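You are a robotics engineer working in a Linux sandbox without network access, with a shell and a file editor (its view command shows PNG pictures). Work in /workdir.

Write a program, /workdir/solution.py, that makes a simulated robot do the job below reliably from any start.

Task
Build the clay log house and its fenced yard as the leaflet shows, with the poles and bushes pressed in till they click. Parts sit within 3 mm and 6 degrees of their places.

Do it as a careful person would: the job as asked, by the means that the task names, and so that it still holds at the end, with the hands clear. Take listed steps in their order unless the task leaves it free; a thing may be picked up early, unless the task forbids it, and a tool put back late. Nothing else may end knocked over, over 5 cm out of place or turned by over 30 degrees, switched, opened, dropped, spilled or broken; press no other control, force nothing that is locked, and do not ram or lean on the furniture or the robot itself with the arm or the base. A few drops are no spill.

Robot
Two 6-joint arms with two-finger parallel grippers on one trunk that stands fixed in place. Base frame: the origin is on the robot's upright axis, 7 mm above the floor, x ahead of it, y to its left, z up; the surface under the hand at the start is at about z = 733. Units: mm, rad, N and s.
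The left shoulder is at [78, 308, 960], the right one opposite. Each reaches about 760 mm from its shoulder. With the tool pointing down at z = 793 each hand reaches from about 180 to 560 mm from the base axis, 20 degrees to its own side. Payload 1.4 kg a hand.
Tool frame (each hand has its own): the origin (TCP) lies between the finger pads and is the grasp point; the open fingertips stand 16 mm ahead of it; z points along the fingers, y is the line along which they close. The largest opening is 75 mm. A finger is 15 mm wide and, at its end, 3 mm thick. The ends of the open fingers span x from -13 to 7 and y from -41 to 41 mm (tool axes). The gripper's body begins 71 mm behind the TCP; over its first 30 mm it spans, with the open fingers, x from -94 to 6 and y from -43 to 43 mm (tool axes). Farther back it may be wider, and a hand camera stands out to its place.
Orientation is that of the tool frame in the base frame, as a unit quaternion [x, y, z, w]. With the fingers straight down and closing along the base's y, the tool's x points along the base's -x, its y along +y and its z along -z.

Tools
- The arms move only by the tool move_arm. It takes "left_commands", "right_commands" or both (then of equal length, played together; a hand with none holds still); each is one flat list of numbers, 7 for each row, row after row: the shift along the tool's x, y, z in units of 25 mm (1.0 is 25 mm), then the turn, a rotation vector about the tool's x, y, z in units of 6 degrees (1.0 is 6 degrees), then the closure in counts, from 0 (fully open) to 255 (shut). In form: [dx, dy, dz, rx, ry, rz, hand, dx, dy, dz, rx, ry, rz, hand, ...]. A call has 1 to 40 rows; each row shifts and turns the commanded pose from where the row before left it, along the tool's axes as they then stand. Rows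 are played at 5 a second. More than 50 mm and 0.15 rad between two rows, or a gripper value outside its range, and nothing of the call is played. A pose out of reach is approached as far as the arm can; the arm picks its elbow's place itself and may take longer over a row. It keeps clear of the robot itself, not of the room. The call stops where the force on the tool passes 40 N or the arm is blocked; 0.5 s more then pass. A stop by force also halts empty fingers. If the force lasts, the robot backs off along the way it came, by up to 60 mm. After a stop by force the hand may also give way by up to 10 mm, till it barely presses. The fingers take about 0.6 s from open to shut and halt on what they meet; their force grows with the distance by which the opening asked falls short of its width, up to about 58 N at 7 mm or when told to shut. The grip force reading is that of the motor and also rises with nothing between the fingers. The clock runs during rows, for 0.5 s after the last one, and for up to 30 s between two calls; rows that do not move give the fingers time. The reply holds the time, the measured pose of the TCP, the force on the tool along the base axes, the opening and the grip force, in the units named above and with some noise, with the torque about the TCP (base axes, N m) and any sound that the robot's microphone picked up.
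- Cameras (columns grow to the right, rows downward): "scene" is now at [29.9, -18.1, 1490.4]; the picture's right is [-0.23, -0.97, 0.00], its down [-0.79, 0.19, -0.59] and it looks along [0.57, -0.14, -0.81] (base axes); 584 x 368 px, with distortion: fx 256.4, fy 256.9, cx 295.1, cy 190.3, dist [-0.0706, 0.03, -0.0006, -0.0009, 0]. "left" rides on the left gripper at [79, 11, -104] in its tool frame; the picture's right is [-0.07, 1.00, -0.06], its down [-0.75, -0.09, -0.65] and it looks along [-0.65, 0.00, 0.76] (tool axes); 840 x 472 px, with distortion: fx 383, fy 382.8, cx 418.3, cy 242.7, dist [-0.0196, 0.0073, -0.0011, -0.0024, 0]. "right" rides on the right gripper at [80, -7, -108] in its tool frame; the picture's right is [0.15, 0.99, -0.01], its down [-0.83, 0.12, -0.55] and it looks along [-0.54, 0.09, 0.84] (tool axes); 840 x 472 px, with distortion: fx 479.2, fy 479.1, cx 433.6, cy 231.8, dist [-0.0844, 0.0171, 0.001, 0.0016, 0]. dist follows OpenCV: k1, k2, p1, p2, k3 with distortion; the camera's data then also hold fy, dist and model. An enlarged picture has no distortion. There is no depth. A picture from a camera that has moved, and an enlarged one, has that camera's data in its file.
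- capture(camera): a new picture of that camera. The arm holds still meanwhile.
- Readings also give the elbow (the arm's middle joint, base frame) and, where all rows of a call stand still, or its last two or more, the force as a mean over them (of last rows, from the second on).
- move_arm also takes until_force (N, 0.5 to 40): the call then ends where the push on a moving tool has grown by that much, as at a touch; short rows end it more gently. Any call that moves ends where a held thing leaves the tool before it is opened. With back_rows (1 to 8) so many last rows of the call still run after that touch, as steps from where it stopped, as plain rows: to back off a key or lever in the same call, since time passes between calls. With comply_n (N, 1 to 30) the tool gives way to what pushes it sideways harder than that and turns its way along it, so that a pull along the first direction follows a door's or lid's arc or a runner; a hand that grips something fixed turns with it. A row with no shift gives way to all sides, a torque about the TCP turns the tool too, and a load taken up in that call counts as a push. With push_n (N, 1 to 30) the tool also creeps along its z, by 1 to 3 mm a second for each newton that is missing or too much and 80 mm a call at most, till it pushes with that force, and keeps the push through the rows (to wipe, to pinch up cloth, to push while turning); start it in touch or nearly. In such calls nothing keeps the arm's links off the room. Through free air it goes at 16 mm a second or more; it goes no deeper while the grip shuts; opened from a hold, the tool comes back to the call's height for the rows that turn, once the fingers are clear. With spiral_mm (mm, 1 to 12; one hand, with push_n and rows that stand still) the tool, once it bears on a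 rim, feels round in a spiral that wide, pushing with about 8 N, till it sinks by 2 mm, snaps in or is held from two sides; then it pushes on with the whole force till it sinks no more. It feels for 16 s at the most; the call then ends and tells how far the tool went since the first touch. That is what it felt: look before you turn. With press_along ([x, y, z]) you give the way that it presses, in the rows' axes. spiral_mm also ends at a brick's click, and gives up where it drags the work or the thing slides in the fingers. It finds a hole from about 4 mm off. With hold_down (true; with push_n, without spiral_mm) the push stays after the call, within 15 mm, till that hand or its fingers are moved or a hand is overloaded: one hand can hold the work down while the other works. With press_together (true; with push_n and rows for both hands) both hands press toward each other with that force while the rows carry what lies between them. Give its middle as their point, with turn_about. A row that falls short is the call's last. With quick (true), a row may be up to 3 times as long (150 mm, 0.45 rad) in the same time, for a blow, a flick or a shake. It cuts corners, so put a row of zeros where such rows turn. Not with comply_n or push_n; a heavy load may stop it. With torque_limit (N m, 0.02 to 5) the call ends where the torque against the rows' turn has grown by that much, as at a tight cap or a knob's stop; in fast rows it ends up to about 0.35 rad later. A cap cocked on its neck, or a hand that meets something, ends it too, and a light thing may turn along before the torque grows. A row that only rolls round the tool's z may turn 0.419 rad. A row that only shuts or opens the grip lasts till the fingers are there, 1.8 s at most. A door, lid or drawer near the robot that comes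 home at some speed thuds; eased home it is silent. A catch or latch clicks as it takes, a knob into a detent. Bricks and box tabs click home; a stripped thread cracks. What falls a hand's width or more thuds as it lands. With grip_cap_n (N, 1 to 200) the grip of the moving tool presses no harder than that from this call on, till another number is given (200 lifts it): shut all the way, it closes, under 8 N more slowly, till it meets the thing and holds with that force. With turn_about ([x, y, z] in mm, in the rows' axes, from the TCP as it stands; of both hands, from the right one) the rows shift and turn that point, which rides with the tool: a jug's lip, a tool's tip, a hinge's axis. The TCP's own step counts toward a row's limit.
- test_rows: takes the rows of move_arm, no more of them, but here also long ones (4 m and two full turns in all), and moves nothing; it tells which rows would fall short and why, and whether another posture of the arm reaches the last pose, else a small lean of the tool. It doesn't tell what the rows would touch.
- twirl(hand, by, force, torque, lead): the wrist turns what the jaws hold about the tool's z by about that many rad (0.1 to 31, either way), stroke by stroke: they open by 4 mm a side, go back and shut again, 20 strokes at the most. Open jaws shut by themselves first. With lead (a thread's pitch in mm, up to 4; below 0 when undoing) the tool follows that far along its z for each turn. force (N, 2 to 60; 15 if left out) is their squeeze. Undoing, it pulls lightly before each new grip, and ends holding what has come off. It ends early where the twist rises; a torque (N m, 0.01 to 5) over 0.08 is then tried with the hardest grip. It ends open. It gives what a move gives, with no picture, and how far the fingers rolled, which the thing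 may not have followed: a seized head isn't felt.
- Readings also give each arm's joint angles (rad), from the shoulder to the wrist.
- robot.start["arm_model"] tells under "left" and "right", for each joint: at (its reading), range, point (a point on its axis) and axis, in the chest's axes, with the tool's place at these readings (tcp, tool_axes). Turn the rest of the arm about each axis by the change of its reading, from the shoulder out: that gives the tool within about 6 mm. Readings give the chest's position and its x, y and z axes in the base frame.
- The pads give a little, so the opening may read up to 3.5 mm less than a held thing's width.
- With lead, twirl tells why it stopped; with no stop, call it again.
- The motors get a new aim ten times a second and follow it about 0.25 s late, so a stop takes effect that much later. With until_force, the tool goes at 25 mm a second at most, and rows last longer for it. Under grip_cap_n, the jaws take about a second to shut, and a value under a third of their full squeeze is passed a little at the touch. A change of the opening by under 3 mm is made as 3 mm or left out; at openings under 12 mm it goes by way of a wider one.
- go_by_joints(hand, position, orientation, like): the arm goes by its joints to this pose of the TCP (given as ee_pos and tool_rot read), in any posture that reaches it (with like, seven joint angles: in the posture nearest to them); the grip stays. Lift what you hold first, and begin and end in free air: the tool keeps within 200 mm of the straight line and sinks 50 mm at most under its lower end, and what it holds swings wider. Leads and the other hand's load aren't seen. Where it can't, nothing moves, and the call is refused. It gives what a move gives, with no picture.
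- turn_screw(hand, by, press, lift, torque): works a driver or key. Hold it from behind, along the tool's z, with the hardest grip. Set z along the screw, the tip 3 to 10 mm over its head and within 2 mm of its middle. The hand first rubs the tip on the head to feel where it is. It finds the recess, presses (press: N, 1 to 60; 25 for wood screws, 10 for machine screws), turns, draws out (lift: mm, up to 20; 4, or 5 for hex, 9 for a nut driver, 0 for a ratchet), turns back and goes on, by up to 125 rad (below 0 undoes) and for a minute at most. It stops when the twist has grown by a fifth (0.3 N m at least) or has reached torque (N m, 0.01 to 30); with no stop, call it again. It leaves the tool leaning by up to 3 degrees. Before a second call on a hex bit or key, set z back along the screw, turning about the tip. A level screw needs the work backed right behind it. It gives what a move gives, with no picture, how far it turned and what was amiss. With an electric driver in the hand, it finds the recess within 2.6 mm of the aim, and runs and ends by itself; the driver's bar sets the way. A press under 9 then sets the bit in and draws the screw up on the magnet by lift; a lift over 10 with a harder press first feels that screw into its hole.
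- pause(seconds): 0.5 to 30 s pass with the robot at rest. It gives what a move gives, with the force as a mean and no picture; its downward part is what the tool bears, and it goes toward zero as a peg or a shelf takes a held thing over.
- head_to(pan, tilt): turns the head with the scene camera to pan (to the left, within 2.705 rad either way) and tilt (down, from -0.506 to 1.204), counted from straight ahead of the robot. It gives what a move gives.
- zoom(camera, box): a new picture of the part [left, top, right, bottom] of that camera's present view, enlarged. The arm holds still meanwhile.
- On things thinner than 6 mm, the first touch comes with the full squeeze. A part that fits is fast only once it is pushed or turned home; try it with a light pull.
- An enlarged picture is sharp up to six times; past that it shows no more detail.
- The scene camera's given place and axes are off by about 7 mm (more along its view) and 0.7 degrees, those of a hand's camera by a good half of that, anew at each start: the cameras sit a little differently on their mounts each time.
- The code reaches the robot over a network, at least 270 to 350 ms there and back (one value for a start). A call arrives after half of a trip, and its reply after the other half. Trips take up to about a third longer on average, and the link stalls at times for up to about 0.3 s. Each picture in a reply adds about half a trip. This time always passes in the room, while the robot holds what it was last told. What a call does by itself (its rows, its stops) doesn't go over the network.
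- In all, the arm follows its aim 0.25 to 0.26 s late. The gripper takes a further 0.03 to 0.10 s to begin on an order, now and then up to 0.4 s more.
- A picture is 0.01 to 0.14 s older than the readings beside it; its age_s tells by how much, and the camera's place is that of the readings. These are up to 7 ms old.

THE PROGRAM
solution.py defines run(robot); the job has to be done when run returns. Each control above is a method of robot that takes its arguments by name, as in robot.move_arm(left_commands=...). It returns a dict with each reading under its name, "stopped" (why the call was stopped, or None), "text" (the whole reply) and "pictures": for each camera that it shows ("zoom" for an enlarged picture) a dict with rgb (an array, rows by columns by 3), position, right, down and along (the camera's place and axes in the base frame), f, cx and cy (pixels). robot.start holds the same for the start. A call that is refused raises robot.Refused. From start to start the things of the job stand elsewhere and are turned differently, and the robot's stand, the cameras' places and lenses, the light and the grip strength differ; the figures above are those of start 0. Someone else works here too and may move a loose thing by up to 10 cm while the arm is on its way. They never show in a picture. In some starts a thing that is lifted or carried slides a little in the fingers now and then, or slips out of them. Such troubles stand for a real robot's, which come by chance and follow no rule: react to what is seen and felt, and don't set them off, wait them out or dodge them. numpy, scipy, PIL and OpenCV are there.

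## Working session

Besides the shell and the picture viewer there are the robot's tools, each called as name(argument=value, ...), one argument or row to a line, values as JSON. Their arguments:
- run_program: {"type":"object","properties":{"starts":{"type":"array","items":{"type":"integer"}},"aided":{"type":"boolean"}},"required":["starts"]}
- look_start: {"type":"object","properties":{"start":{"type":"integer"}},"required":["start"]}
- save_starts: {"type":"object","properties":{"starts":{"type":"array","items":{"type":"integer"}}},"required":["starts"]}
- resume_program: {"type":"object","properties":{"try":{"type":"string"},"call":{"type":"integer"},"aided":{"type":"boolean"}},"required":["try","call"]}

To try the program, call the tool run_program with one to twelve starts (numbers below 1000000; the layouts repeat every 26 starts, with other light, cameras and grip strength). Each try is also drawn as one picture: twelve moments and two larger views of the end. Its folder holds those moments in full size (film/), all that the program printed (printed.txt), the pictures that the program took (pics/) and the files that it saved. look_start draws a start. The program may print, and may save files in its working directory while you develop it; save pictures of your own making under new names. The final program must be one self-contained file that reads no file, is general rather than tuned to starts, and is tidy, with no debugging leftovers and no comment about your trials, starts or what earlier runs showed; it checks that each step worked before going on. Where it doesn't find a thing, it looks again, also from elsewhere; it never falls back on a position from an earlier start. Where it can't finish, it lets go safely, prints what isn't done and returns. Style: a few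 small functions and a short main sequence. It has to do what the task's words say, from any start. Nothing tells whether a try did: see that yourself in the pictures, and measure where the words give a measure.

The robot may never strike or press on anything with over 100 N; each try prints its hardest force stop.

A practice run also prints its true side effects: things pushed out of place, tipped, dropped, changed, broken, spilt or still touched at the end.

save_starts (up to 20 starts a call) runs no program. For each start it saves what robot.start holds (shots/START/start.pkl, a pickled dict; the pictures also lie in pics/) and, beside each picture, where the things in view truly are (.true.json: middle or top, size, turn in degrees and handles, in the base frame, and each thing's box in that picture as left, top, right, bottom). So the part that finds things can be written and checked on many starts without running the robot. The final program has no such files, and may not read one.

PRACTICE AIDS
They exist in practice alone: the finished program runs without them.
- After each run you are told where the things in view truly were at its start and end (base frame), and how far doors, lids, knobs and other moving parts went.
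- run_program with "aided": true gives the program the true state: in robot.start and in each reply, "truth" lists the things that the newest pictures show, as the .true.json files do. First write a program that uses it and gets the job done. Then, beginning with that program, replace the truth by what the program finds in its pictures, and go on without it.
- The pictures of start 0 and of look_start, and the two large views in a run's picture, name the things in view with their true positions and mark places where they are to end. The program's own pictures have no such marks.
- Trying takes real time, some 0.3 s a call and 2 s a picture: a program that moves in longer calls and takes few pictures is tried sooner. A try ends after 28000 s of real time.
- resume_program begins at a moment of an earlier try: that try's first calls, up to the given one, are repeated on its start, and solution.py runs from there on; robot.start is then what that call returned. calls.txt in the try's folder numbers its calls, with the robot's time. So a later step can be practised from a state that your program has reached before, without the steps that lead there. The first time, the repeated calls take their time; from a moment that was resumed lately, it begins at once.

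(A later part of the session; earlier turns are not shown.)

```bash
cd /workdir && cat src/a_*.py src/b_*.py src/c_*.py
```

```text
"""Builds the clay log house and its fenced yard, in the leaflet's order.

The head camera finds the lawn and the parts. The lawn's speckles then serve as the target that calibrates both
arms and that ties each close picture to the work. One hand carries a part, the other watches it from the side.
Lengths are in mm, joint angles in rad, other angles in degrees. Poses are 4 x 4 matrices.
"""
from collections import Counter, namedtuple
from functools import cached_property, lru_cache
from itertools import chain, islice, product

import cv2
import numpy as np
from numpy.linalg import inv, norm
from scipy.optimize import least_squares
from scipy.spatial.transform import Rotation


class Trouble(Exception):
    """A step did not work out."""


class Lost(Trouble):
    """Something is not where it was thought to be."""


class Stuck(Trouble):
    """The arms have no way to do a step."""


# ---------------------------------------------------------------- poses

def shift(x=0.0, y=0.0, z=0.0):
    pose = np.eye(4)
    pose[:3, 3] = x, y, z
    return pose


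def turn(axis, degrees):
    i, j = {'x': (1, 2), 'y': (2, 0), 'z': (0, 1)}[axis]
    pose, angle = np.eye(4), np.radians(degrees)
    pose[i, i] = pose[j, j] = np.cos(angle)
    pose[j, i], pose[i, j] = np.sin(angle), -np.sin(angle)
    return pose


def twist(vector):
    """The pose that a shift and a rotation vector stand for."""
    pose = shift(*vector[:3])
    pose[:3, :3] = cv2.Rodrigues(np.radians(vector[3:6]))[0]
    return pose


def untwist(pose):
    return np.r_[pose[:3, 3], np.degrees(Rotation.from_matrix(pose[:3, :3]).as_rotvec())]


def apply(pose, points):
    return np.asarray(points, float) @ pose[:3, :3].T + pose[:3, 3]


def nudged(pose, vector):
    """The pose, shifted and turned about its own origin along the outer axes."""
    return shift(*pose[:3, 3]) @ twist(vector) @ shift(*-pose[:3, 3]) @ pose


def difference(pose, other):
    """The nudge that takes other to pose."""
    return np.r_[pose[:3, 3] - other[:3, 3], untwist(pose @ inv(other))[3:]]


def heading(vector):
    return np.degrees(np.arctan2(vector[1], vector[0]))


def upright(pose):
    return shift(*pose[:3, 3]) @ turn('z', heading(pose[:, 0]))


def unit(vectors):
    return vectors / np.maximum(norm(vectors, axis=-1, keepdims=True), 1e-9)


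DOWN = turn('y', 180)


# ---------------------------------------------------------------- the parts
# A shape is a list of convex pieces, each given by its corner points. A part's x runs along it, its y through it
# and its z upward, from the middle of the face on which it sits.

def rod(start, end, radius, cap, flat=1.0):
    """A bar along x or z with rounded ends; flat narrows it across y."""
    start, end = np.array(start, float), np.array(end, float)
    along, angles = unit(end - start), np.radians(np.arange(0, 360, 22.5))
    ring = radius * (np.outer(np.cos(angles), (0, 1, 0)) + flat * np.outer(np.sin(angles), np.cross(along, (0, 1, 0))))
    return np.vstack([tip + sign * along * cap * inset + ring * (1 - cap / radius * lack)
                      for tip, sign in ((start, 1), (end, -1)) for inset, lack in ((0, 0.8), (0.3, 0.27), (0.85, 0))])


def block(xs, ys, zs):
    return np.array(list(product(xs, ys, zs)), float)


def prism(outline, half):
    return np.array([(x, y, z) for x, z in outline for y in (-half, half)], float)


def logs(start, end, *courses):
    return [rod((start, 0, 9 * k + 4.5), (end, 0, 9 * k + 4.5), 5.5, 3.8, 0.85) for k in courses]


def peg(x, length):
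    return rod((x, 0, -length), (x, 0, 2), 3, 1.8)


def fence(half, pickets):
    return ([rod((x, 0, 0), (x, 0, 31), 4.5, 3) for x in (-half, half)]
            + [rod((x, 0, 3.5), (x, 0, 27.5), 3.2, 2.8) for x in pickets]
            + [rod((-half, 0, z), (half, 0, z), 1.8, 1) for z in (10.5, 21.5)])


def gable_top():
    return ([prism([(side * 52, 27), (side * 5.5, 62.5), (side * 5.5, 27)], 5.1) for side in (-1, 1)]
            + [block((-6, 6), (-5, 5), (27, 53))])


def roof_slopes():
    outline = np.array([(60.6, 0), (63, 3.3), (0, 51), (0, 45.7)])
    return [prism(outline * (side, 1), 25)[:, [1, 0, 2]] for side in (-1, 1)]


def roof_moss():
    outline = np.array([(59, 6), (60.5, 8), (5, 49.5), (5, 46.5)])
    verges = [prism(outline * (side, 1), 2.5)[:, [1, 0, 2]] + (22.5, 0, 0) for side in (-1, 1)]
    return [np.vstack([block((-25, 25), (-6, 6), (48, 60)), block((-23, 23), (-4, 4), (62.3,))]), *verges]


def directions(count):
    """Unit vectors, spread evenly from straight up to straight down."""
    up, around = np.linspace(1, -1, count), 2.39996 * np.arange(count)
    return np.c_[np.sqrt(1 - up ** 2) * np.cos(around), np.sqrt(1 - up ** 2) * np.sin(around), up]


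def patch(x, y, half_x, half_y):
    return block((x - half_x, x + half_x), (y - half_y, y + half_y), (RACK_TOP,))


RACK_TOP, LAWN_THICKNESS = 14, 18
HALVES = {'lawn': (95, 100), 'wall rack': (140, 120), 'yard rack': (140, 120)}
BALL_MIDDLE = shift(z=10.8)
BALL_LYING = shift(z=12) @ turn('y', 51) @ inv(BALL_MIDDLE)
BALL = apply(BALL_MIDDLE, 11.7 * directions(200))
SLOTS = list(product((-68, 68), (-87, -29, 29, 87)))
WALLS = ('lower side wall', 'window wall', 'plain end wall', 'doorway wall', 'gable')
SHAPES = {  # pieces by their stuff; later ones show in front of earlier ones
    'lower side wall': {'clay': logs(-43, 43, 0, 1, 2) + logs(-27, 27, 3)},
    'window wall': {'clay': logs(-43, 43, 0, 1) + logs(-27, 27, 2)},
    'plain end wall': {'clay': logs(-36, 36, 0, 1, 2) + logs(-52, 52, 3)},
    'doorway wall': {'clay': logs(-36, -11, 0, 1, 2) + logs(11, 36, 0, 1, 2) + logs(-52, 52, 3)},
    'gable': {'clay': logs(-36, 36, 0, 1) + logs(-52, 52, 2) + gable_top()},
    'door': {'dark': [block((-10, 10), (-3, 3), (-8, 26))]},
    'short fence': {'wood': [peg(-19, 8), peg(19, 8)], 'fence': fence(19, [0])},
    'long fence': {'wood': [peg(-36, 8), peg(36, 8)], 'fence': fence(36, [-12, 12])},
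    'pole': {'wood': [peg(0, 7)], 'dark': [rod((0, 0, 0), (0, 0, 42), 6, 2.5), rod((0, 0, 40), (0, 0, 60), 6, 4)],
             'fence': [rod((0, 0, 41.5), (0, 0, 48.5), 6.7, 1)]},
    'bush': {'wood': [peg(0, 7)], 'roses': [BALL]},
    'ball': {'roses': [BALL]},
    'stem': {'wood': [peg(0, 7)]},
    'beam': {'wood': [rod((-47.5, 0, 5), (47.5, 0, 5), 5, 1)]},
    'roof half': {'tile': roof_slopes(), 'moss': roof_moss()},
    'wall rack': {'wood': [patch(0, 0, 140, 120)], 'dark': [patch(x, y, 53, 6.2) for x, y in SLOTS]},
    'yard rack': {'wood': [patch(0, 0, 140, 120)],
                  'dark': [patch(78.5, -37.5, 49, 3), patch(25.5, -91.5, 3, 3), patch(90.5, -91.5, 3, 3)]},
    'lawn': {'moss': [block((-95, 95), (-100, 100), (-LAWN_THICKNESS, 0))]},
    'dowel': {'wood': [rod((0, 0, 0), (0, 0, 60), 2, 2)]},
    'table': {'wood': [block((0, 1000), (-900, 900), (-300, 0))]},
    'trunk': {'dark': [block((-100, 165), (-415, 415), (868, 897))]},
    'room wall': {'paint': [block((-700, 700), (0, 500), (-500, 900))]},
}
TONES = {  # least and most redness and brightness, beside the lawn's
    'clay': ((0.7, -0.35), (1.3, 0)), 'fence': ((0.55, -0.2), (1.1, 0.3)), 'dark': ((0.45, -0.6), (1, -0.15)),
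    'wood': ((0.35, -0.05), (0.75, 0.3)), 'tile': ((0.45, -0.3), (1, 0.1)), 'moss': ((-0.2, -0.2), (0.15, 0.1)),
    'roses': ((0, -0.2), (1.1, 0.15))}
SEATS = {  # where parts stand in the racks
    'wall rack': [(WALLS, shift(x, y, 5)) for x, y in SLOTS],
    'yard rack': [((kind,), shift(x, y, RACK_TOP)) for kind, xs, y in (
        ('long fence', (-85, 20), 15.5), ('door', (108,), 15.5), ('short fence', (-102, -24.5), -39),
        ('pole', (-99, -44), -91.5)) for x in xs],
}


def pair(x, y, z=0, yaw=0):
    return [shift(side * x, y, z) @ turn('z', yaw) for side in (-1, 1)]


STEPS = [  # the leaflet's steps: each part with its place on the lawn
    [('lower side wall', place) for place in pair(42, 38, 0, 90)],
    [('door', shift(0, 5))],
    [('doorway wall', shift(0, 5)), ('plain end wall', shift(0, 71))],
    [('short fence', place) for place in pair(43, -86)] + [('long fence', place) for place in pair(82, -12, 0, 90)],
    [('bush', place) for place in pair(42, -48)] + [('pole', place) for place in pair(82, 84)],
    [('window wall', place) for place in pair(42, 38, 36, 90)],
    [('gable', shift(0, y, 36)) for y in (5, 71)],
    [('beam', shift(0, 38, 89) @ turn('z', 90))],
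    [('roof half', shift(0, 38 + side * 25.3, 58) @ turn('z', side * 90)) for side in (-1, 1)],
]
KIT = [kind for step in STEPS for kind, _ in step]
RESTS = {  # how a part may lie on a flat top, and the turns in which to look for it
    'roof half': [(np.eye(4), range(0, 360, 8))],
    **{kind: [(np.eye(4), range(0, 180, 4))] for kind in WALLS},
    'beam': [(np.eye(4), range(0, 180, 3))],
    'bush': [(np.eye(4), [0])],
}


def pieces_of(kind, pose):
    return [apply(pose, piece) for pieces in SHAPES[kind].values() for piece in pieces]


@lru_cache(None)
def marks(kind):
    """Points spread over a part."""
    points = np.hstack([np.linspace(piece, piece.mean(0), 6) for piece in pieces_of(kind, np.eye(4))]).reshape(-1, 3)
    chosen, distances = [], 1000 - points[:, 2]
    while distances.max() > 9:
        chosen.append(points[distances.argmax()])
        distances = np.minimum(distances, norm(points - chosen[-1], axis=1))
    return np.array(chosen)


class Thing:
    def __init__(self, kind, pose):
        self.kind, self.pose = kind, pose

    @property
    def pieces(self):
        return pieces_of(self.kind, self.pose)

    @property
    def points(self):
        return apply(self.pose, marks(self.kind))

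    @property
    def middle(self):
        return self.points.mean(0)


def all_pieces(things):
    return [piece for thing in things for piece in thing.pieces]

# ---------------------------------------------------------------- pictures

class View:
    """A picture without distortion, with its lens matrix and its camera's pose."""

    def __init__(self, rgb, lens, pose):
        self.rgb, self.lens, self.pose = rgb, lens, pose
        self.cover = None

    @cached_property
    def colours(self):
        """Redness, blueness and, with less weight, brightness; shade changes them little."""
        return np.log(blur(self.rgb, 0.6) + 12) @ np.float32([[1, -1, 0], [0, -0.7, 0.7], [0.15, 0.2, 0.05]]).T

    def mask(self, pieces):
        image = np.zeros(self.rgb.shape[:2], np.uint8)
        for piece in pieces:
            if apply(inv(self.pose), piece)[:, 2].min() > 5:
                cv2.fillConvexPoly(image, cv2.convexHull(self.project(piece).round().astype(np.int32)), 1)
        return image

    def hide(self, pieces):
        """Marks what other things take up of the picture."""
        self.cover = cv2.dilate(self.mask(pieces), np.ones((5, 5)))

    def project(self, points):
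        rays = apply(inv(self.pose), points) @ self.lens.T
        return rays[..., :2] / np.maximum(rays[..., 2:], 5)

    def ray(self, pixels):
        pixels = np.asarray(pixels, float)
        return unit(np.insert(pixels, 2, 1, -1) @ inv(self.lens).T @ self.pose[:3, :3].T)

    def ground(self, pixels, height):
        rays = self.ray(pixels)
        return self.pose[:3, 3] + rays * (height - self.pose[2, 3]) / np.minimum(rays[..., 2:], -0.01)

    def scale(self, point):
        """Pixels to the mm at a point."""
        return self.lens[0, 0] / max(apply(inv(self.pose), point)[2], 20)

    def flat(self, plane, half, step):
        """The picture laid onto a square of a plane, and the map from there to its own pixels."""
        grid = [[step, 0, -half], [0, step, -half], [0, 0, 1]]
        mapping = self.lens @ (inv(self.pose) @ plane)[:3, [0, 1, 3]] @ grid
        size = round(2 * half / step) + 1
        flags = cv2.INTER_LINEAR | cv2.WARP_INVERSE_MAP
        return cv2.warpPerspective(self.rgb, mapping, (size, size), flags=flags), mapping

    def locate(self, points, pixels, guess, level):
        """The pose, near a guess, of a board whose points show at these pixels; it lies about like the pose level."""
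        def misfits(change):
            pose = guess @ twist(change)
            return np.r_[(self.project(apply(pose, points)) - pixels).ravel(), 100 * pose[:3, 2] @ level[:3, :2]]

        return guess @ twist(least_squares(misfits, np.zeros(6), loss='soft_l1').x)


def as_view(picture):
    pose = shift(*picture['position'])
    pose[:3, :3] = Rotation.from_matrix(np.c_[picture['right'], picture['down'], picture['along']]).as_matrix()
    lens = np.array([[picture['f'], 0, picture['cx']], [0, picture['f'], picture['cy']], [0, 0, 1]])
    return View(picture['rgb'], lens, pose)


def enlarge(robot, camera, whole, point, times):
    """A new picture round a point, so many times larger than the camera's whole view."""
    size = np.array(robot.start['pictures'][camera]['rgb'].shape[1::-1])
    half = size / 2 / np.clip(times, 1, 6)
    middle = np.clip(whole.project(point), half, size - half)
    box = np.r_[middle - half, middle + half].round(2).tolist()
    return as_view(robot.zoom(camera=camera, box=box)['pictures']['zoom'])


def blur(image, sigma):
    return cv2.GaussianBlur(image.astype(np.float32), (0, 0), sigma)


def sample(image, pixels, outside=0):
    pixels = np.asarray(pixels, np.float32)
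    values = cv2.remap(image, pixels.reshape(len(pixels), -1, 2), None, cv2.INTER_LINEAR, borderValue=outside)
    return values.reshape(pixels.shape[:-1] + image.shape[2:])


def summit(scores):
    """Column and row of the highest score, to a fraction of a pixel."""
    inner = scores[1:-1, 1:-1]
    row, column = np.add(np.unravel_index(inner.argmax(), inner.shape), 1)
    before, top, after = np.c_[scores[row, column - 1:column + 2], scores[row - 1:row + 2, column]]
    return [column, row] + vertex(before, top, after)


def vertex(before, top, after):
    return np.clip((before - after) / (2 * np.minimum(before - 2 * top + after, -1e-6)), -1, 1)


def through(mapping, pixels):
    return cv2.perspectiveTransform(np.array([pixels], float), mapping)[0]


class Head:
    """The scene camera."""

    def __init__(self, robot):
        self.robot, self.correction = robot, np.eye(4)
        robot.head_to(pan=0, tilt=1.05)
        self.whole = self.overview()

    def overview(self):
        rows, columns = self.robot.start['pictures']['scene']['rgb'].shape[:2]
        return as_view(self.robot.zoom(camera='scene', box=[0, 0, columns, rows])['pictures']['zoom'])

    def look(self, point, times):
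        view = enlarge(self.robot, 'scene', self.whole, point, times)
        view.pose = self.correction @ view.pose
        return view

    def survey(self, height):
        """The table as if seen straight from above, at 1 mm a pixel, pieced together from enlarged pictures."""
        whole = self.overview()
        whole.pose = self.correction @ whole.pose
        x, y, z = whole.pose[:3, 3]
        lens = np.array([[z - height, 0, 800 - y], [0, z - height, 880 - x], [0, 0, 1]])
        plan = View(None, lens, shift(x, y, z) @ turn('z', 90) @ DOWN)
        wide, _ = repaint(whole, plan)
        plan.rgb, best = wide.copy(), 0
        for ahead, left in product((270, 500, 720), (-520, -160, 200, 560)):
            tile, margin = repaint(self.look((ahead, left, height), 4), plan)
            tile = np.dstack([matched(tile[..., k], wide[..., k], margin > 8) for k in range(3)])
            plan.rgb[margin > best] = tile[margin > best]
            best = np.maximum(best, margin)
        return plan


def repaint(view, plan):
    """A picture turned into the plan's, and how far each pixel lies from its border."""
    mapping = view.lens @ view.pose[:3, :3].T @ plan.pose[:3, :3] @ inv(plan.lens)
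    margin = cv2.distanceTransform(np.pad(np.ones(np.subtract(view.rgb.shape[:2], 4), np.uint8), 2), cv2.DIST_C, 3)
    flags = cv2.INTER_LINEAR | cv2.WARP_INVERSE_MAP
    return [cv2.warpPerspective(image, mapping, (1520, 730), flags=flags) for image in (view.rgb, margin)]


def matched(channel, model, where):
    """A colour channel, exposed like the model's."""
    gain = np.median((model[where] + 1.0) / (channel[where] + 1.0))
    return np.clip(channel * gain, 0, 255).astype(np.uint8)


# ---------------------------------------------------------------- the lawn

HOLES = np.array([(side * x, y, 0.0) for side in (-1, 1)
                  for x, y in ((62, -86), (24, -86), (82, -48), (42, -48), (82, 24), (82, 84))])
STONES = np.array([(1.5, -88, 0), (-1.5, -66, 0), (1.5, -44, 0), (-1.5, -22, 0)])
DOWELS = np.array([(x, y, 0.0) for x in (-42, 42) for y in (5, 71)])
GRAIN = 0.4  # mm a pixel in maps of the lawn


def speckles(rgb):
    light = np.log(rgb[..., :2].sum(2) + 20.0)
    return np.clip(blur(light, 0.8) - blur(light, 3), -0.15, 0.15)


def spot_lawn(view):
    """Roughly where the lawn's top is: the greenest square, with its stones to the front."""
    plane, half, step = shift(450, 0, 755), 400, 2
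    rgb = view.flat(plane, half, step)[0] + 10.0
    green = blur(np.log(rgb[..., 1] / rgb[..., 0]) + 0.3 * np.log(rgb[..., 1] / rgb[..., 2]), 1.5)
    _, level, _, (column, row) = cv2.minMaxLoc(cv2.blur(green, (75, 75)))
    mask = (green > (level + np.median(green)) / 2).astype(np.uint8)
    labels = cv2.connectedComponents(cv2.morphologyEx(mask, cv2.MORPH_OPEN, np.ones((9, 9))))[1]
    counts = np.bincount(labels[max(row - 30, 0):row + 30, max(column - 30, 0):column + 30].ravel(), minlength=2)
    middle, size, angle = cv2.minAreaRect(np.argwhere(labels == counts[1:].argmax() + 1)[:, ::-1])
    if not 160 < step * min(size) <= step * max(size) < 250:
        raise Trouble('the lawn is not in sight')
    poses = [plane @ shift(*np.multiply(middle, step) - half) @ turn('z', angle + k) for k in (0, 90, 180, 270)]
    spots = [((apply(inv(plane) @ pose, STONES) + half) / step).round().astype(int) for pose in poses]
    return poses[np.argmin([green[at[:, 1], at[:, 0]].mean() for at in spots])]


class Lawn(Thing):
    """The lawn's pose, and the pattern of its grass by which any picture of it is located."""

    def __init__(self, head):
        super().__init__('lawn', spot_lawn(head.whole))
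        view = head.look(self.pose[:3, 3], 5.5)
        self.pose = spot_lawn(view)
        for reach in (20, 6, 3):
            self.pose = self.by_holes(view, reach)
        self.pattern = speckles(view.flat(self.pose, 100, GRAIN)[0])

    def by_holes(self, view, reach):
        rgb, mapping = view.flat(self.pose, 120, GRAIN)
        shade = np.clip(rgb[..., 1] / cv2.medianBlur(rgb[..., 1], 51).clip(1), 0.45, 0.9).astype(np.float32)
        hole = blur(np.hypot(*np.mgrid[-14:15, -14:15]) > 3.35 / GRAIN, 1)
        scores = cv2.matchTemplate(shade, hole, cv2.TM_CCOEFF_NORMED)
        corners = ((HOLES[:, :2] + 120) / GRAIN).round().astype(int) - 14 - reach
        found = [summit(scores[j:j + 2 * reach + 1, i:i + 2 * reach + 1]) + (i + 14, j + 14) for i, j in corners]
        pose = self.agreed(view, HOLES, found, mapping, self.pose, 3, 7)
        if pose is None:
            raise Trouble("the lawn's holes are not in sight")
        return pose

    def agreed(self, view, points, found, mapping, guess, slack, quorum):
        """The pose on which most of the matches agree, or None."""
        if len(points) < quorum:
            return None
        points, found = np.array(points, float), np.array(found, float)
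        good = cv2.findHomography(points[:, :2] / GRAIN, found, cv2.RANSAC, slack, maxIters=5000)[1].ravel() > 0
        if good.sum() < quorum or np.linalg.eigvalsh(np.cov(points[good, :2].T))[0] < 40:
            return None
        return view.locate(points[good], through(mapping, found[good]), guess, self.pose)

    def by_patches(self, view, guess, reach, slack):
        rgb, mapping = view.flat(guess, 100 + reach * GRAIN, GRAIN)
        seen, points, found = speckles(rgb), [], []
        for j, i in product(range(6, 464, 19), range(18, 452, 18)):
            patch = self.pattern[j:j + 33, i:i + 33]
            scores = cv2.matchTemplate(seen[j:j + 33 + 2 * reach, i:i + 33 + 2 * reach], patch, cv2.TM_CCOEFF_NORMED)
            if patch.std() > 0.015 and 0.55 < scores[1:-1, 1:-1].max() < 0.999:
                points.append(((i + 16) * GRAIN - 100, (j + 16) * GRAIN - 100, 0))
                found.append(summit(scores) + (i + 16, j + 16))
        return self.agreed(view, points, found, mapping, guess, slack, 16)

    def by_keypoints(self, view):
        rgb, mapping = view.flat(self.pose, 260, GRAIN)
        sift = cv2.SIFT_create(8000)
        (known, marks), (seen, candidates) = [sift.detectAndCompute((128 + 800 * image).astype(np.uint8), None)
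                                              for image in (self.pattern, speckles(rgb))]
        if len(seen) < 20:
            return None
        pairs = [a for a, b in cv2.BFMatcher().knnMatch(marks, candidates, 2) if a.distance < 0.8 * b.distance]
        points = [(*np.multiply(known[pair.queryIdx].pt, GRAIN) - 100, 0) for pair in pairs]
        return self.agreed(view, points, [seen[pair.trainIdx].pt for pair in pairs], mapping, self.pose, 4, 10)

    def seen_in(self, view):
        """The lawn's pose as this picture has it, or None."""
        pose = self.by_patches(view, self.pose, 20, 2)
        if pose is None:
            pose = self.by_keypoints(view)
        for reach, slack in ((8, 2), (3, 1)):
            pose = None if pose is None else self.by_patches(view, pose, reach, slack)
        return pose
```

```bash
cd /workdir && cat src/d_*.py src/e_*.py
```

```text
# ---------------------------------------------------------------- finding shapes by their outlines

def outline(view, kind, pose, spacing):
    """Points along a shape's outline in a picture, with their outward directions there and their stuff."""
    stuffs = np.array([k for k, pieces in enumerate(SHAPES[kind].values()) for _ in pieces])
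    scale, points, normals, owners, hulls = view.scale(pose[:3, 3]), [], [], [], []
    for owner, corners in enumerate(pieces_of(kind, pose)):
        pixels = view.project(corners)
        order = cv2.convexHull(pixels.astype(np.float32), returnPoints=False).ravel()
        sides = pixels[np.roll(order, -1)] - pixels[order]
        run = np.cumsum([0, *norm(sides, axis=1)])
        share, side = np.modf(np.interp(np.arange(1e-3, run[-1], spacing * scale), run, range(len(run))))
        side, outward = side.astype(int), unit(sides[:, ::-1] * (1, -1))
        start, end = corners[order[side]], corners[np.roll(order, -1)[side]]
        points.append(start + share[:, None] * (end - start))
        normals.append(outward[side])
        owners += [owner] * len(side)
        hulls.append((outward, (outward * pixels[order]).sum(1)))
    points, normals, owners = np.vstack(points), np.vstack(normals), np.array(owners)
    beside, free = view.project(points) + 0.8 * scale * normals, np.ones(len(points), bool)
    for owner, (outward, levels) in enumerate(hulls):
        free &= ((beside @ outward.T - levels).max(1) > 0.1 * scale) | (stuffs[owners] > stuffs[owner])
    return points[free], normals[free], stuffs[owners[free]]


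@lru_cache(4)
def edge_field(view, shrink, pixel):
    """The direction of the edge at each pixel of the shrunken picture, as a vector at the doubled angle."""
    colours = blur(cv2.resize(view.colours, None, fx=shrink, fy=shrink, interpolation=cv2.INTER_AREA), 0.6)
    down, right = np.gradient(colours, pixel, axis=(0, 1))
    field = np.dstack([(right ** 2 - down ** 2).sum(2), 2 * (right * down).sum(2)])
    field /= (right ** 2 + down ** 2).sum(2, keepdims=True) + 0.018 ** 2
    return field.astype(np.float32)


def search(view, kind, poses, reach, pixel=1.5):
    """Slides the outline from each pose by up to so many mm; gives the best scores with their poses, best first."""
    shrink = 1 / pixel / view.scale(poses[0][:3, 3])
    field, steps, found = edge_field(view, shrink, pixel).copy(), int(reach / pixel) + 1, []
    field[cv2.resize(view.cover, field.shape[1::-1]) > 0] = 0
    for pose in poses:
        points, normals, _ = outline(view, kind, pose, pixel)
        pixels = (view.project(points) * shrink + (shrink - 1) / 2).round().astype(int)
        low, size = pixels.min(0), np.ptp(pixels, axis=0) + 1
        template = np.zeros((size[1], size[0], 2), np.float32)
        np.add.at(template, tuple((pixels - low).T[::-1]), np.c_[normals ** 2 @ (1, -1), 2 * normals.prod(1)])
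        start = np.clip(low - steps, -size // 2, field.shape[1::-1])
        span = np.maximum(np.minimum(low + steps, field.shape[1::-1] - size // 2) - start, 2) + size
        window = cv2.warpAffine(field, np.c_[np.eye(2), -start], span.tolist(), flags=cv2.INTER_NEAREST)
        scores = cv2.matchTemplate(window, template, cv2.TM_CCORR) / len(points)
        middle = points.mean(0)
        moved = view.ground(view.project(middle) + (start + summit(scores) - low) / shrink, middle[2])
        found.append((scores.max(), shift(*moved - middle) @ pose))
    return sorted(found, key=lambda entry: -entry[0])


def edges_near(view, kind, pose, floor, reach):
    """For each point of the visible outline, how far outside it the shape's colour ends, and how clearly."""
    scale = view.scale(pose[:3, 3])
    points, normals, stuffs = outline(view, kind, pose, 1.2)
    pixels = view.project(points)
    free = (points[:, 2] > floor) & (sample(view.cover, pixels + normals * scale, 1) == 0)
    points, normals, stuffs, pixels = points[free], normals[free], stuffs[free], pixels[free]
    if len(points) == 0:
        return points, normals, np.zeros(0), np.zeros(0)
    step = max(0.2, 0.5 / scale)
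    count = int(reach / step) + 5
    offsets = step * np.arange(-count, count + 1)
    profiles = sample(view.colours, pixels[:, None] + scale * offsets[:, None] * normals[:, None])
    unlike = np.zeros(profiles.shape[:2])
    for stuff in set(stuffs):
        own = profiles[stuffs == stuff]
        inner = own[:, abs(offsets + 1.5).argmin()]
        tones = np.array_split(inner[inner[:, 0].argsort()], 3 if list(SHAPES[kind])[stuff] == 'roses' else 1)
        unlike[stuffs == stuff] = np.min([norm(own - np.median(tone, 0), axis=2) for tone in tones if len(tone)], 0)
    rise = unlike[:, 5:-1] - unlike[:, 1:-5]
    before, top, after = rise[:, :-2], rise[:, 1:-1].clip(0), rise[:, 2:]
    clear = (top >= np.maximum(before, after)) * top / (top + 0.08) / (1 + (unlike[:, :-8] / 0.4) ** 2)
    best = np.arange(len(points)), (clear / (1 + (offsets[4:-4] / reach) ** 2)).argmax(1)
    return points, normals, offsets[4:-4][best[1]] + step * vertex(before[best], top[best], after[best]), clear[best]


def fit(views, kind, guess, spread, floor=0, reaches=(4, 3, 2, 1.5)):
    """The pose that best suits the pictures and a guess with this spread, and how much of the outline shows."""
    pose, firmness = guess, np.diag(1.0 / np.square(spread))
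    for reach in reaches:
        slopes, offsets, clear = [], [], []
        for view in views:
            points, normals, gaps, strengths = edges_near(view, kind, pose, floor, reach)
            own = apply(inv(pose), points)
            moves = [view.project(apply(pose @ twist(0.01 * axis), own)) - view.project(points) for axis in np.eye(6)]
            slopes.append((moves * normals).sum(2).T / 0.01 / view.scale(pose[:3, 3]))
            offsets.append(gaps)
            clear.append(strengths)
        slopes, offsets, clear = np.vstack(slopes), np.concatenate(offsets), np.concatenate(clear)
        change, pull = np.zeros(6), firmness @ untwist(inv(pose) @ guess)
        for slack in reach * np.array([1, 0.5, 0.35, 0.35]):
            weighted = slopes.T * clear / (1 + ((offsets - slopes @ change) / slack) ** 2) ** 2 * 2
            change = np.linalg.solve(weighted @ slopes + firmness, weighted @ offsets + pull)
        pose = pose @ twist(change)
    return (clear * (abs(offsets - slopes @ change) < 1)).sum() / (len(clear) + 10), pose


def stem_evidence(view, poses):
    """How well each of these poses of a bush, all with one middle, explains its stem and its bare underside."""
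    sight = search(view, 'ball', poses[:1], 3, 0.7)[0][1]
    offset, middle, normals = sight @ inv(poses[0]), (sight @ BALL_MIDDLE)[:3, 3], directions(400)
    pixels = view.project(middle + 11.5 * normals)
    shown = (normals @ unit(view.pose[:3, 3] - middle) > 0.35) & (sample(view.cover, pixels, 1) == 0)
    if shown.sum() < 10:
        return np.zeros(len(poses))
    redness = sample(view.colours, pixels[shown])[:, 0]
    chance = np.interp(np.array(poses)[:, :3, 2] @ normals[shown].T, (-0.5, 0.1), (0.04, 0.65))
    scores = 0.3 * np.log(np.where(redness > np.percentile(redness, (3, 97)).mean(), chance, 1 - chance)).sum(1)
    shrink = 1 / 0.8 / view.scale(middle)
    field = edge_field(view, shrink, 0.8)
    for k, pose in enumerate(poses):
        points, outward, _ = outline(view, 'stem', offset @ pose, 0.7)
        pixels = view.project(points)
        edges = sample(field, pixels * shrink + (shrink - 1) / 2) * np.c_[outward ** 2 @ (1, -1), 2 * outward.prod(1)]
        beyond = norm(pixels - view.project(middle), axis=1) / view.scale(middle) - 12.5
        scores[k] += 0.5 * (edges.sum(1) - 0.25) @ (beyond.clip(0, 1) * (sample(view.cover, pixels, 1) == 0))
    return scores


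def righted(views, pose, tilt):
    """A bush's pose, turned about its middle as the pictures show it; its axis is expected at a tilt from this one's."""
    expected = pose[:3, 2]
    for axes in (directions(700), directions(16000)[:130]):
        turns = unit(np.cross((0, 0, 1), axes)) * np.degrees(np.arccos(axes[:, 2:]))
        poses = np.array([pose @ BALL_MIDDLE @ twist([0, 0, 0, *vector]) @ inv(BALL_MIDDLE) for vector in turns])
        odd = np.degrees(np.arccos((poses[:, :3, 2] @ expected).clip(-1, 1))) - tilt
        pose = poses[np.argmax(sum(stem_evidence(view, poses) for view in views) - 2 * np.log1p((odd / 8) ** 2))]
    return pose

# ---------------------------------------------------------------- the arms

UPPER_ARM, FOREARM, FOREARM_BEND, WRIST = 264, 252.24, 0.2402, 74
HAND, CAMERA = shift(44, 0, 166.3), (85, 0, -115)
JOINT_LOW = np.array([-2.58, -1.53, 0.3, -1.53, 0.04, -2.05])
JOINT_HIGH = np.array([3.0, 2.05, 3.05, 1.53, 3.1, 2.05])
STIFFNESS = np.array([80e3, 80e3, 80e3, 10e3, 10e3, 10e3])  # N mm / rad
LAG = np.array([0.005, 0.013, 0.006, 0.006, 0.010, 0.007])  # by which friction holds the joints back
RUN_UP = np.array([0.012, 0, 0.012, 0.025, 0.025, 0.025])  # which gets them all moving
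PLAY = np.array([0.0015, 0.004, 0.002, 0.008, 0.008, 0.005])  # within which it is of no use to correct them


class Arm:
    """One arm with its gripper and camera. Poses and angles are the true ones unless they are called read."""

    def __init__(self, robot, name):
        self.robot, self.name = robot, name
        self.side = 1 if name == 'right' else -1
        self.shoulder = self.read_shoulder = np.array([60, -300 * self.side, 960.0])
        self.offsets = np.zeros(6)
        self.opening = 75
        self.note(robot.start)
        self.command = self.read
        camera = as_view(robot.start['pictures'][name])
        self.lens = camera.lens
        self.mount = self.read_mount = inv(self.read) @ camera.pose

    def links(self, angles):
        """The shoulder, the elbow and the two wrist joints."""
        slopes = np.cumsum(angles[1:4]) - [0, FOREARM_BEND, 0]
        steps = np.c_[np.sin(slopes), np.zeros(3), np.cos(slopes)] * [[UPPER_ARM], [FOREARM], [WRIST]]
        swing = turn('z', np.degrees(self.side * angles[0]))
        return self.shoulder + apply(swing, np.cumsum([(20, 0, 0), *steps], 0))

    def forward(self, angles):
        swing, *pitches, lean, roll = np.degrees(angles)
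        wrist = shift(*self.links(angles)[-1]) @ turn('z', self.side * swing) @ turn('y', sum(pitches))
        return wrist @ turn('x', self.side * (lean - 90)) @ turn('z', self.side * roll) @ HAND

    def inverse(self, pose):
        """The joint angles for a pose; one that is too far off is drawn in at its height."""
        x, y, z = apply(pose, -HAND[:3, 3]) - self.shoulder
        axes = turn('z', -heading((x, y))) @ pose
        pitch = np.arctan2(axes[0, 2], axes[2, 2]) % (2 * np.pi)
        up = np.clip(z - WRIST * np.cos(pitch), -500, 500)
        out = min(np.hypot(x, y) - 20 - WRIST * np.sin(pitch), np.sqrt(513 ** 2 - up ** 2))
        bend = np.arccos(max((out ** 2 + up ** 2 - UPPER_ARM ** 2 - FOREARM ** 2) / (2 * UPPER_ARM * FOREARM), -1))
        upper = np.arctan2(out, up) - np.arctan2(FOREARM * np.sin(bend), UPPER_ARM + FOREARM * np.cos(bend))
        lean, roll = -np.arcsin(np.clip(axes[1, 2], -1, 1)), np.arctan2(axes[1, 0], axes[1, 1])
        return np.array([self.side * np.arctan2(y, x), upper, bend + FOREARM_BEND,
                         pitch - upper - bend - FOREARM_BEND, np.pi / 2 + self.side * lean, self.side * roll])

    def slack(self, pose):
        """How many mm a pose lies within the arm's reach; a joint's limit counts like a lever of 200 mm."""
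        angles = self.inverse(pose)
        links = self.links(angles)
        stretch = 506 - norm(links[2] - links[0]) - norm(links[3] - apply(pose, -HAND[:3, 3]))
        spare = norm(np.linspace(links[0], links[1], 9) - apply(pose, CAMERA), axis=1).min() - 85
        return min(stretch, spare, 200 * (np.minimum(angles - JOINT_LOW, JOINT_HIGH - angles).min() - 0.08))

    def jacobian(self, angles, held=np.eye(4)):
        """How a pose that rides with the tool is nudged by each joint."""
        here = self.forward(angles) @ held
        return np.array([difference(self.forward(angles + step) @ held, here) for step in 1e-5 * np.eye(6)]).T / 1e-5

    def adjust(self, errors):
        """Takes on the errors of the six joints (degrees), of the camera's mount (a twist) and of the shoulder."""
        self.offsets, self.mount = np.radians(errors[:6]), self.read_mount @ twist(errors[6:12])
        change = self.read_shoulder + errors[12:] - self.shoulder
        self.shoulder = self.shoulder + change
        self.read, self.command = shift(*change) @ self.read, shift(*change) @ self.command

    def note(self, reply):
        self.reply = reply
        self.read = self.forward(np.delete(reply[self.name + '_joint angles'], 2))
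        self.read[:3, 3] = reply[self.name + '_ee_pos'] + self.shoulder - self.read_shoulder
        self.width = reply[self.name + '_grip_width']

    @property
    def angles(self):
        return self.inverse(self.read) + self.offsets

    @property
    def pose(self):
        return self.forward(self.angles)

    @property
    def aim(self):
        """The joint angles last commanded."""
        return self.inverse(self.command) + self.offsets

    def jump(self, angles):
        """Goes quickly by the joints through free air."""
        target = self.forward(angles - self.offsets)
        position = target[:3, 3] - self.shoulder + self.read_shoulder
        try:
            self.note(self.robot.go_by_joints(hand=self.name, position=position.tolist(),
                                              orientation=Rotation.from_matrix(target[:3, :3]).as_quat().tolist(),
                                              like=np.insert(angles - self.offsets, 2, 0).tolist()))
            self.command = target
        except self.robot.Refused:
            self.play([angles])
        self.heed()

    def heed(self):
        if self.reply['stopped'] or 'out of reach' in self.reply['text']:
            self.command = self.read
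            raise Trouble(self.reply['stopped'] or f'the {self.name} arm falls short')

    def play(self, path, **options):
        """Goes through a list of joint angles, one row each, or more where a step is too long for one."""
        rows = []
        for last, angles in zip([self.aim, *path], path):
            for count in range(2, 200):
                poses = [self.forward(between - self.offsets) for between in np.linspace(last, angles, count)[1:]]
                steps = np.array([untwist(inv(a) @ b) for a, b in zip([self.command, *poses], poses)])
                if norm(steps[:, :3], axis=1).max() < 48 and norm(steps[:, 3:], axis=1).max() < 8.4:
                    break
            rows += [[*step[:3] / 25, *step[3:] / 6, round(255 * (1 - self.opening / 75))] for step in steps]
            self.command = poses[-1]
        for first in range(0, len(rows), 40):
            commands = {self.name + '_commands': np.ravel(rows[first:first + 40]).tolist()}
            self.note(self.robot.move_arm(**commands, **options))
            self.heed()

    def leading(self, angles):
        """The command that takes the joints to these angles against their friction."""
        way = np.sign(angles - self.angles)
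        lead = way * np.clip((self.aim - self.angles) * way, LAG, 3 * LAG)
        return np.where(abs(angles - self.angles) > PLAY, angles + lead, self.aim)

    def straining(self, angles, force):
        """What has to be added to the command for the soft joints to exert a force."""
        return np.array(force) @ self.jacobian(angles, shift(z=12))[:3] / STIFFNESS

    def line(self, start, goal, step, force=(0, 0, 0)):
        """Commands for a straight way, so many mm a row, at whose end the tool exerts a force."""
        change = difference(goal, start)
        shares = np.linspace(0, 1, int(max(norm(change) / step, norm(force) / 5)) + 2)
        path = np.array([self.inverse(nudged(start, change * share)) for share in shares])
        lead = LAG * np.clip(np.diff(path, axis=0) * len(path) / 0.01, -1, 1)
        return list(path[1:] + lead + np.outer(shares[1:], self.straining(path[-1], force)))

    def slide(self, goal, step=15, force=(0, 0, 0)):
        self.play(self.line(self.pose, goal, step, force))

    def settle(self, goal, within):
        """Corrects the tool's pose till it is within so many mm and degrees."""
        for _ in range(3):
            if (abs(difference(goal, self.pose)) > within).any():
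                self.play([self.leading(self.inverse(goal))])

    def stroke(self, goal, length):
        """Comes straight down to a pose, always with the same run-up, so that the joints trail alike each time."""
        path = [self.inverse(shift(z=height) @ goal) for height in np.arange(0, length + 13, 4)[::-1]]
        run_up = RUN_UP * np.sign(path[0] - path[-1] + 1e-3)
        self.jump(path[0] + run_up)
        self.play([path[1] + run_up / 2, *path[3:]])

    def set_jaws(self, opening):
        """Takes the strain off the arm, then moves the fingers."""
        strain = abs(self.aim - self.angles).max()
        if strain > 0.03:
            self.play(list(np.linspace(self.aim, self.angles, int(strain / 0.06) + 2)[1:]))
        self.opening = min(opening, 75)
        self.play([self.aim])

    def haul(self, way, force):
        """Drags or pushes something over the table, with the force that it turns out to need."""
        start, way = self.pose, np.append(way, 0)
        force = force * unit(way)
        for share in [*np.linspace(0, 1, int(norm(way) / 25) + 2)[1:], 1]:
            goal = shift(*share * way) @ start
            angles = self.inverse(goal)
            self.play(list(np.linspace(self.aim, angles + self.straining(angles, force), 5)[1:]))
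            force = np.clip(force + 0.12 * difference(goal, self.pose)[:3], -22, 22)

    def look(self, point, radius):
        """A new picture that shows so many mm round a point."""
        whole = View(None, self.lens, self.pose @ self.mount)
        view = enlarge(self.robot, self.name, whole, point, self.lens[1, 2] / radius / whole.scale(point))
        self.read = shift(*self.shoulder - self.read_shoulder) @ view.pose @ inv(self.read_mount)
        view.pose = self.pose @ self.mount
        return view

    def gazing(self, point, distance, bearing, dip, roll=0):
        """The tool's pose from which the camera sees a point beyond the fingers, along a bearing and downward."""
        camera = shift(*point) @ turn('z', bearing - 90) @ turn('x', -90 - dip) @ shift(z=-distance)
        return camera @ turn('z', 180 + roll) @ turn('x', -10) @ inv(self.mount)

    @property
    def parked(self):
        return shift(330, self.shoulder[1], 1190) @ turn('y', -48) @ DOWN

    def rise(self):
        self.jump(self.inverse(self.parked))


# ---------------------------------------------------------------- calibration

FINGERTIPS = np.array([(6.3, -39, 15.7), (6.3, 39, 15.7)])


def fingertip_rays(views, tool):
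    """The directions, in the camera's axes, of the tips of the open fingers, which alone are dull in all views."""
    light = np.max([blur(2.0 * view.rgb.max(2) - view.rgb.min(2), 1) for view in views], 0)
    view, rays = views[-1], []
    for tip, flank in zip(view.project(apply(tool, FINGERTIPS)), view.project(apply(tool, FINGERTIPS - (6, 0, 10)))):
        along = unit(tip - flank)
        offset = np.dstack(np.mgrid[:light.shape[0], :light.shape[1]][::-1]) - tip
        near = norm(offset, axis=2) < 0.17 * view.lens[0, 0]
        dark = near & (light < np.percentile(light[near], (2, 50)) @ (0.6, 0.4))
        labels = cv2.connectedComponents(dark.astype(np.uint8))[1]
        finger = offset[labels == np.bincount(labels[dark]).argmax()]
        front = (finger @ along).max()
        end = finger[finger @ along > front - 0.005 * view.lens[0, 0]].mean(0)
        rays.append(view.ray(tip + end + along * (front - end @ along)) @ view.pose[:3, :3])
    return np.array(rays)


def varied_postures(arm, point, count):
    """Postures, as unlike as may be, in which the arm looks at a point from high over the table's middle."""
    postures = []
    for x, y, z, roll in product((170, 250, 330, 410), (-30, 50, 130, 210, 290), (1000, 1070, 1140), (-60, -20, 20, 60)):
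        sight = point - (x, -arm.side * y, z)
        dip = np.degrees(np.arcsin(-unit(sight)[2]))
        pose = arm.gazing(point, norm(sight), heading(sight), dip, roll)
        angles = arm.inverse(pose)
        if dip > 35 and pose[2, 3] > 910 and arm.slack(pose) > 5 and abs(arm.links(angles)[:, 1]).max() < 340:
            postures.append(angles)
    chosen = [arm.aim]
    for _ in range(count):
        chosen.append(max(postures, key=lambda angles: norm((angles - chosen) * (2, 2, 1, 1, 1, 0.4), axis=1).min()))
    return sorted(chosen[1:], key=lambda angles: angles[5])


def sightings(arm, lawn):
    """Joint readings, each with the lawn's pose in the camera's frame, and the directions of the fingertips."""
    found, tips = [], []
    for number, angles in enumerate(varied_postures(arm, lawn.pose[:3, 3], 9)):
        arm.jump(angles)
        view = arm.look(lawn.pose[:3, 3], 140)
        seen = lawn.seen_in(view)
        if seen is not None:
            found.append((arm.angles, inv(view.pose) @ seen))
        if number % 3 == 2:
            tips.append(arm.look(apply(arm.pose, FINGERTIPS.mean(0)), 38))
    if len(found) < 4:
        raise Trouble(f'the {arm.name} camera does not make out the lawn')
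    rays = fingertip_rays(tips, arm.pose)
    arm.rise()
    return found, rays


def calibrate(arms, head, lawn):
    """Finds the errors of the joints' readings and of the cameras' places, with the lawn's true pose."""
    data = [sightings(arm, lawn) for arm in arms]
    by_head, level = lawn.pose, upright(lawn.pose)

    def misfits(values):
        lawn.pose = level @ shift(*values[30:33]) @ turn('z', values[33])
        out = [values[30:] / (10, 10, 10, 0.8)]
        for arm, (found, rays), errors in zip(arms, data, values[:30].reshape(2, 15)):
            arm.adjust(errors)
            out.append(errors / np.repeat((3, 6, 0.3, 8, 1.5), (6, 3, 3, 2, 1)))
            out.append((unit(apply(inv(arm.mount), FINGERTIPS)) - rays).ravel() / 0.002)
            out += [difference(arm.forward(angles + arm.offsets), lawn.pose @ inv(arm.mount @ seen))
                    / np.repeat((1, 0.2), 3) for angles, seen in found]
        return np.concatenate(out)

    rough = least_squares(misfits, np.zeros(34), loss='soft_l1', f_scale=3, ftol=1e-3).x
    misfits(least_squares(misfits, rough, loss='cauchy', f_scale=3, ftol=1e-4).x)
    head.correction = lawn.pose @ inv(by_head)
```

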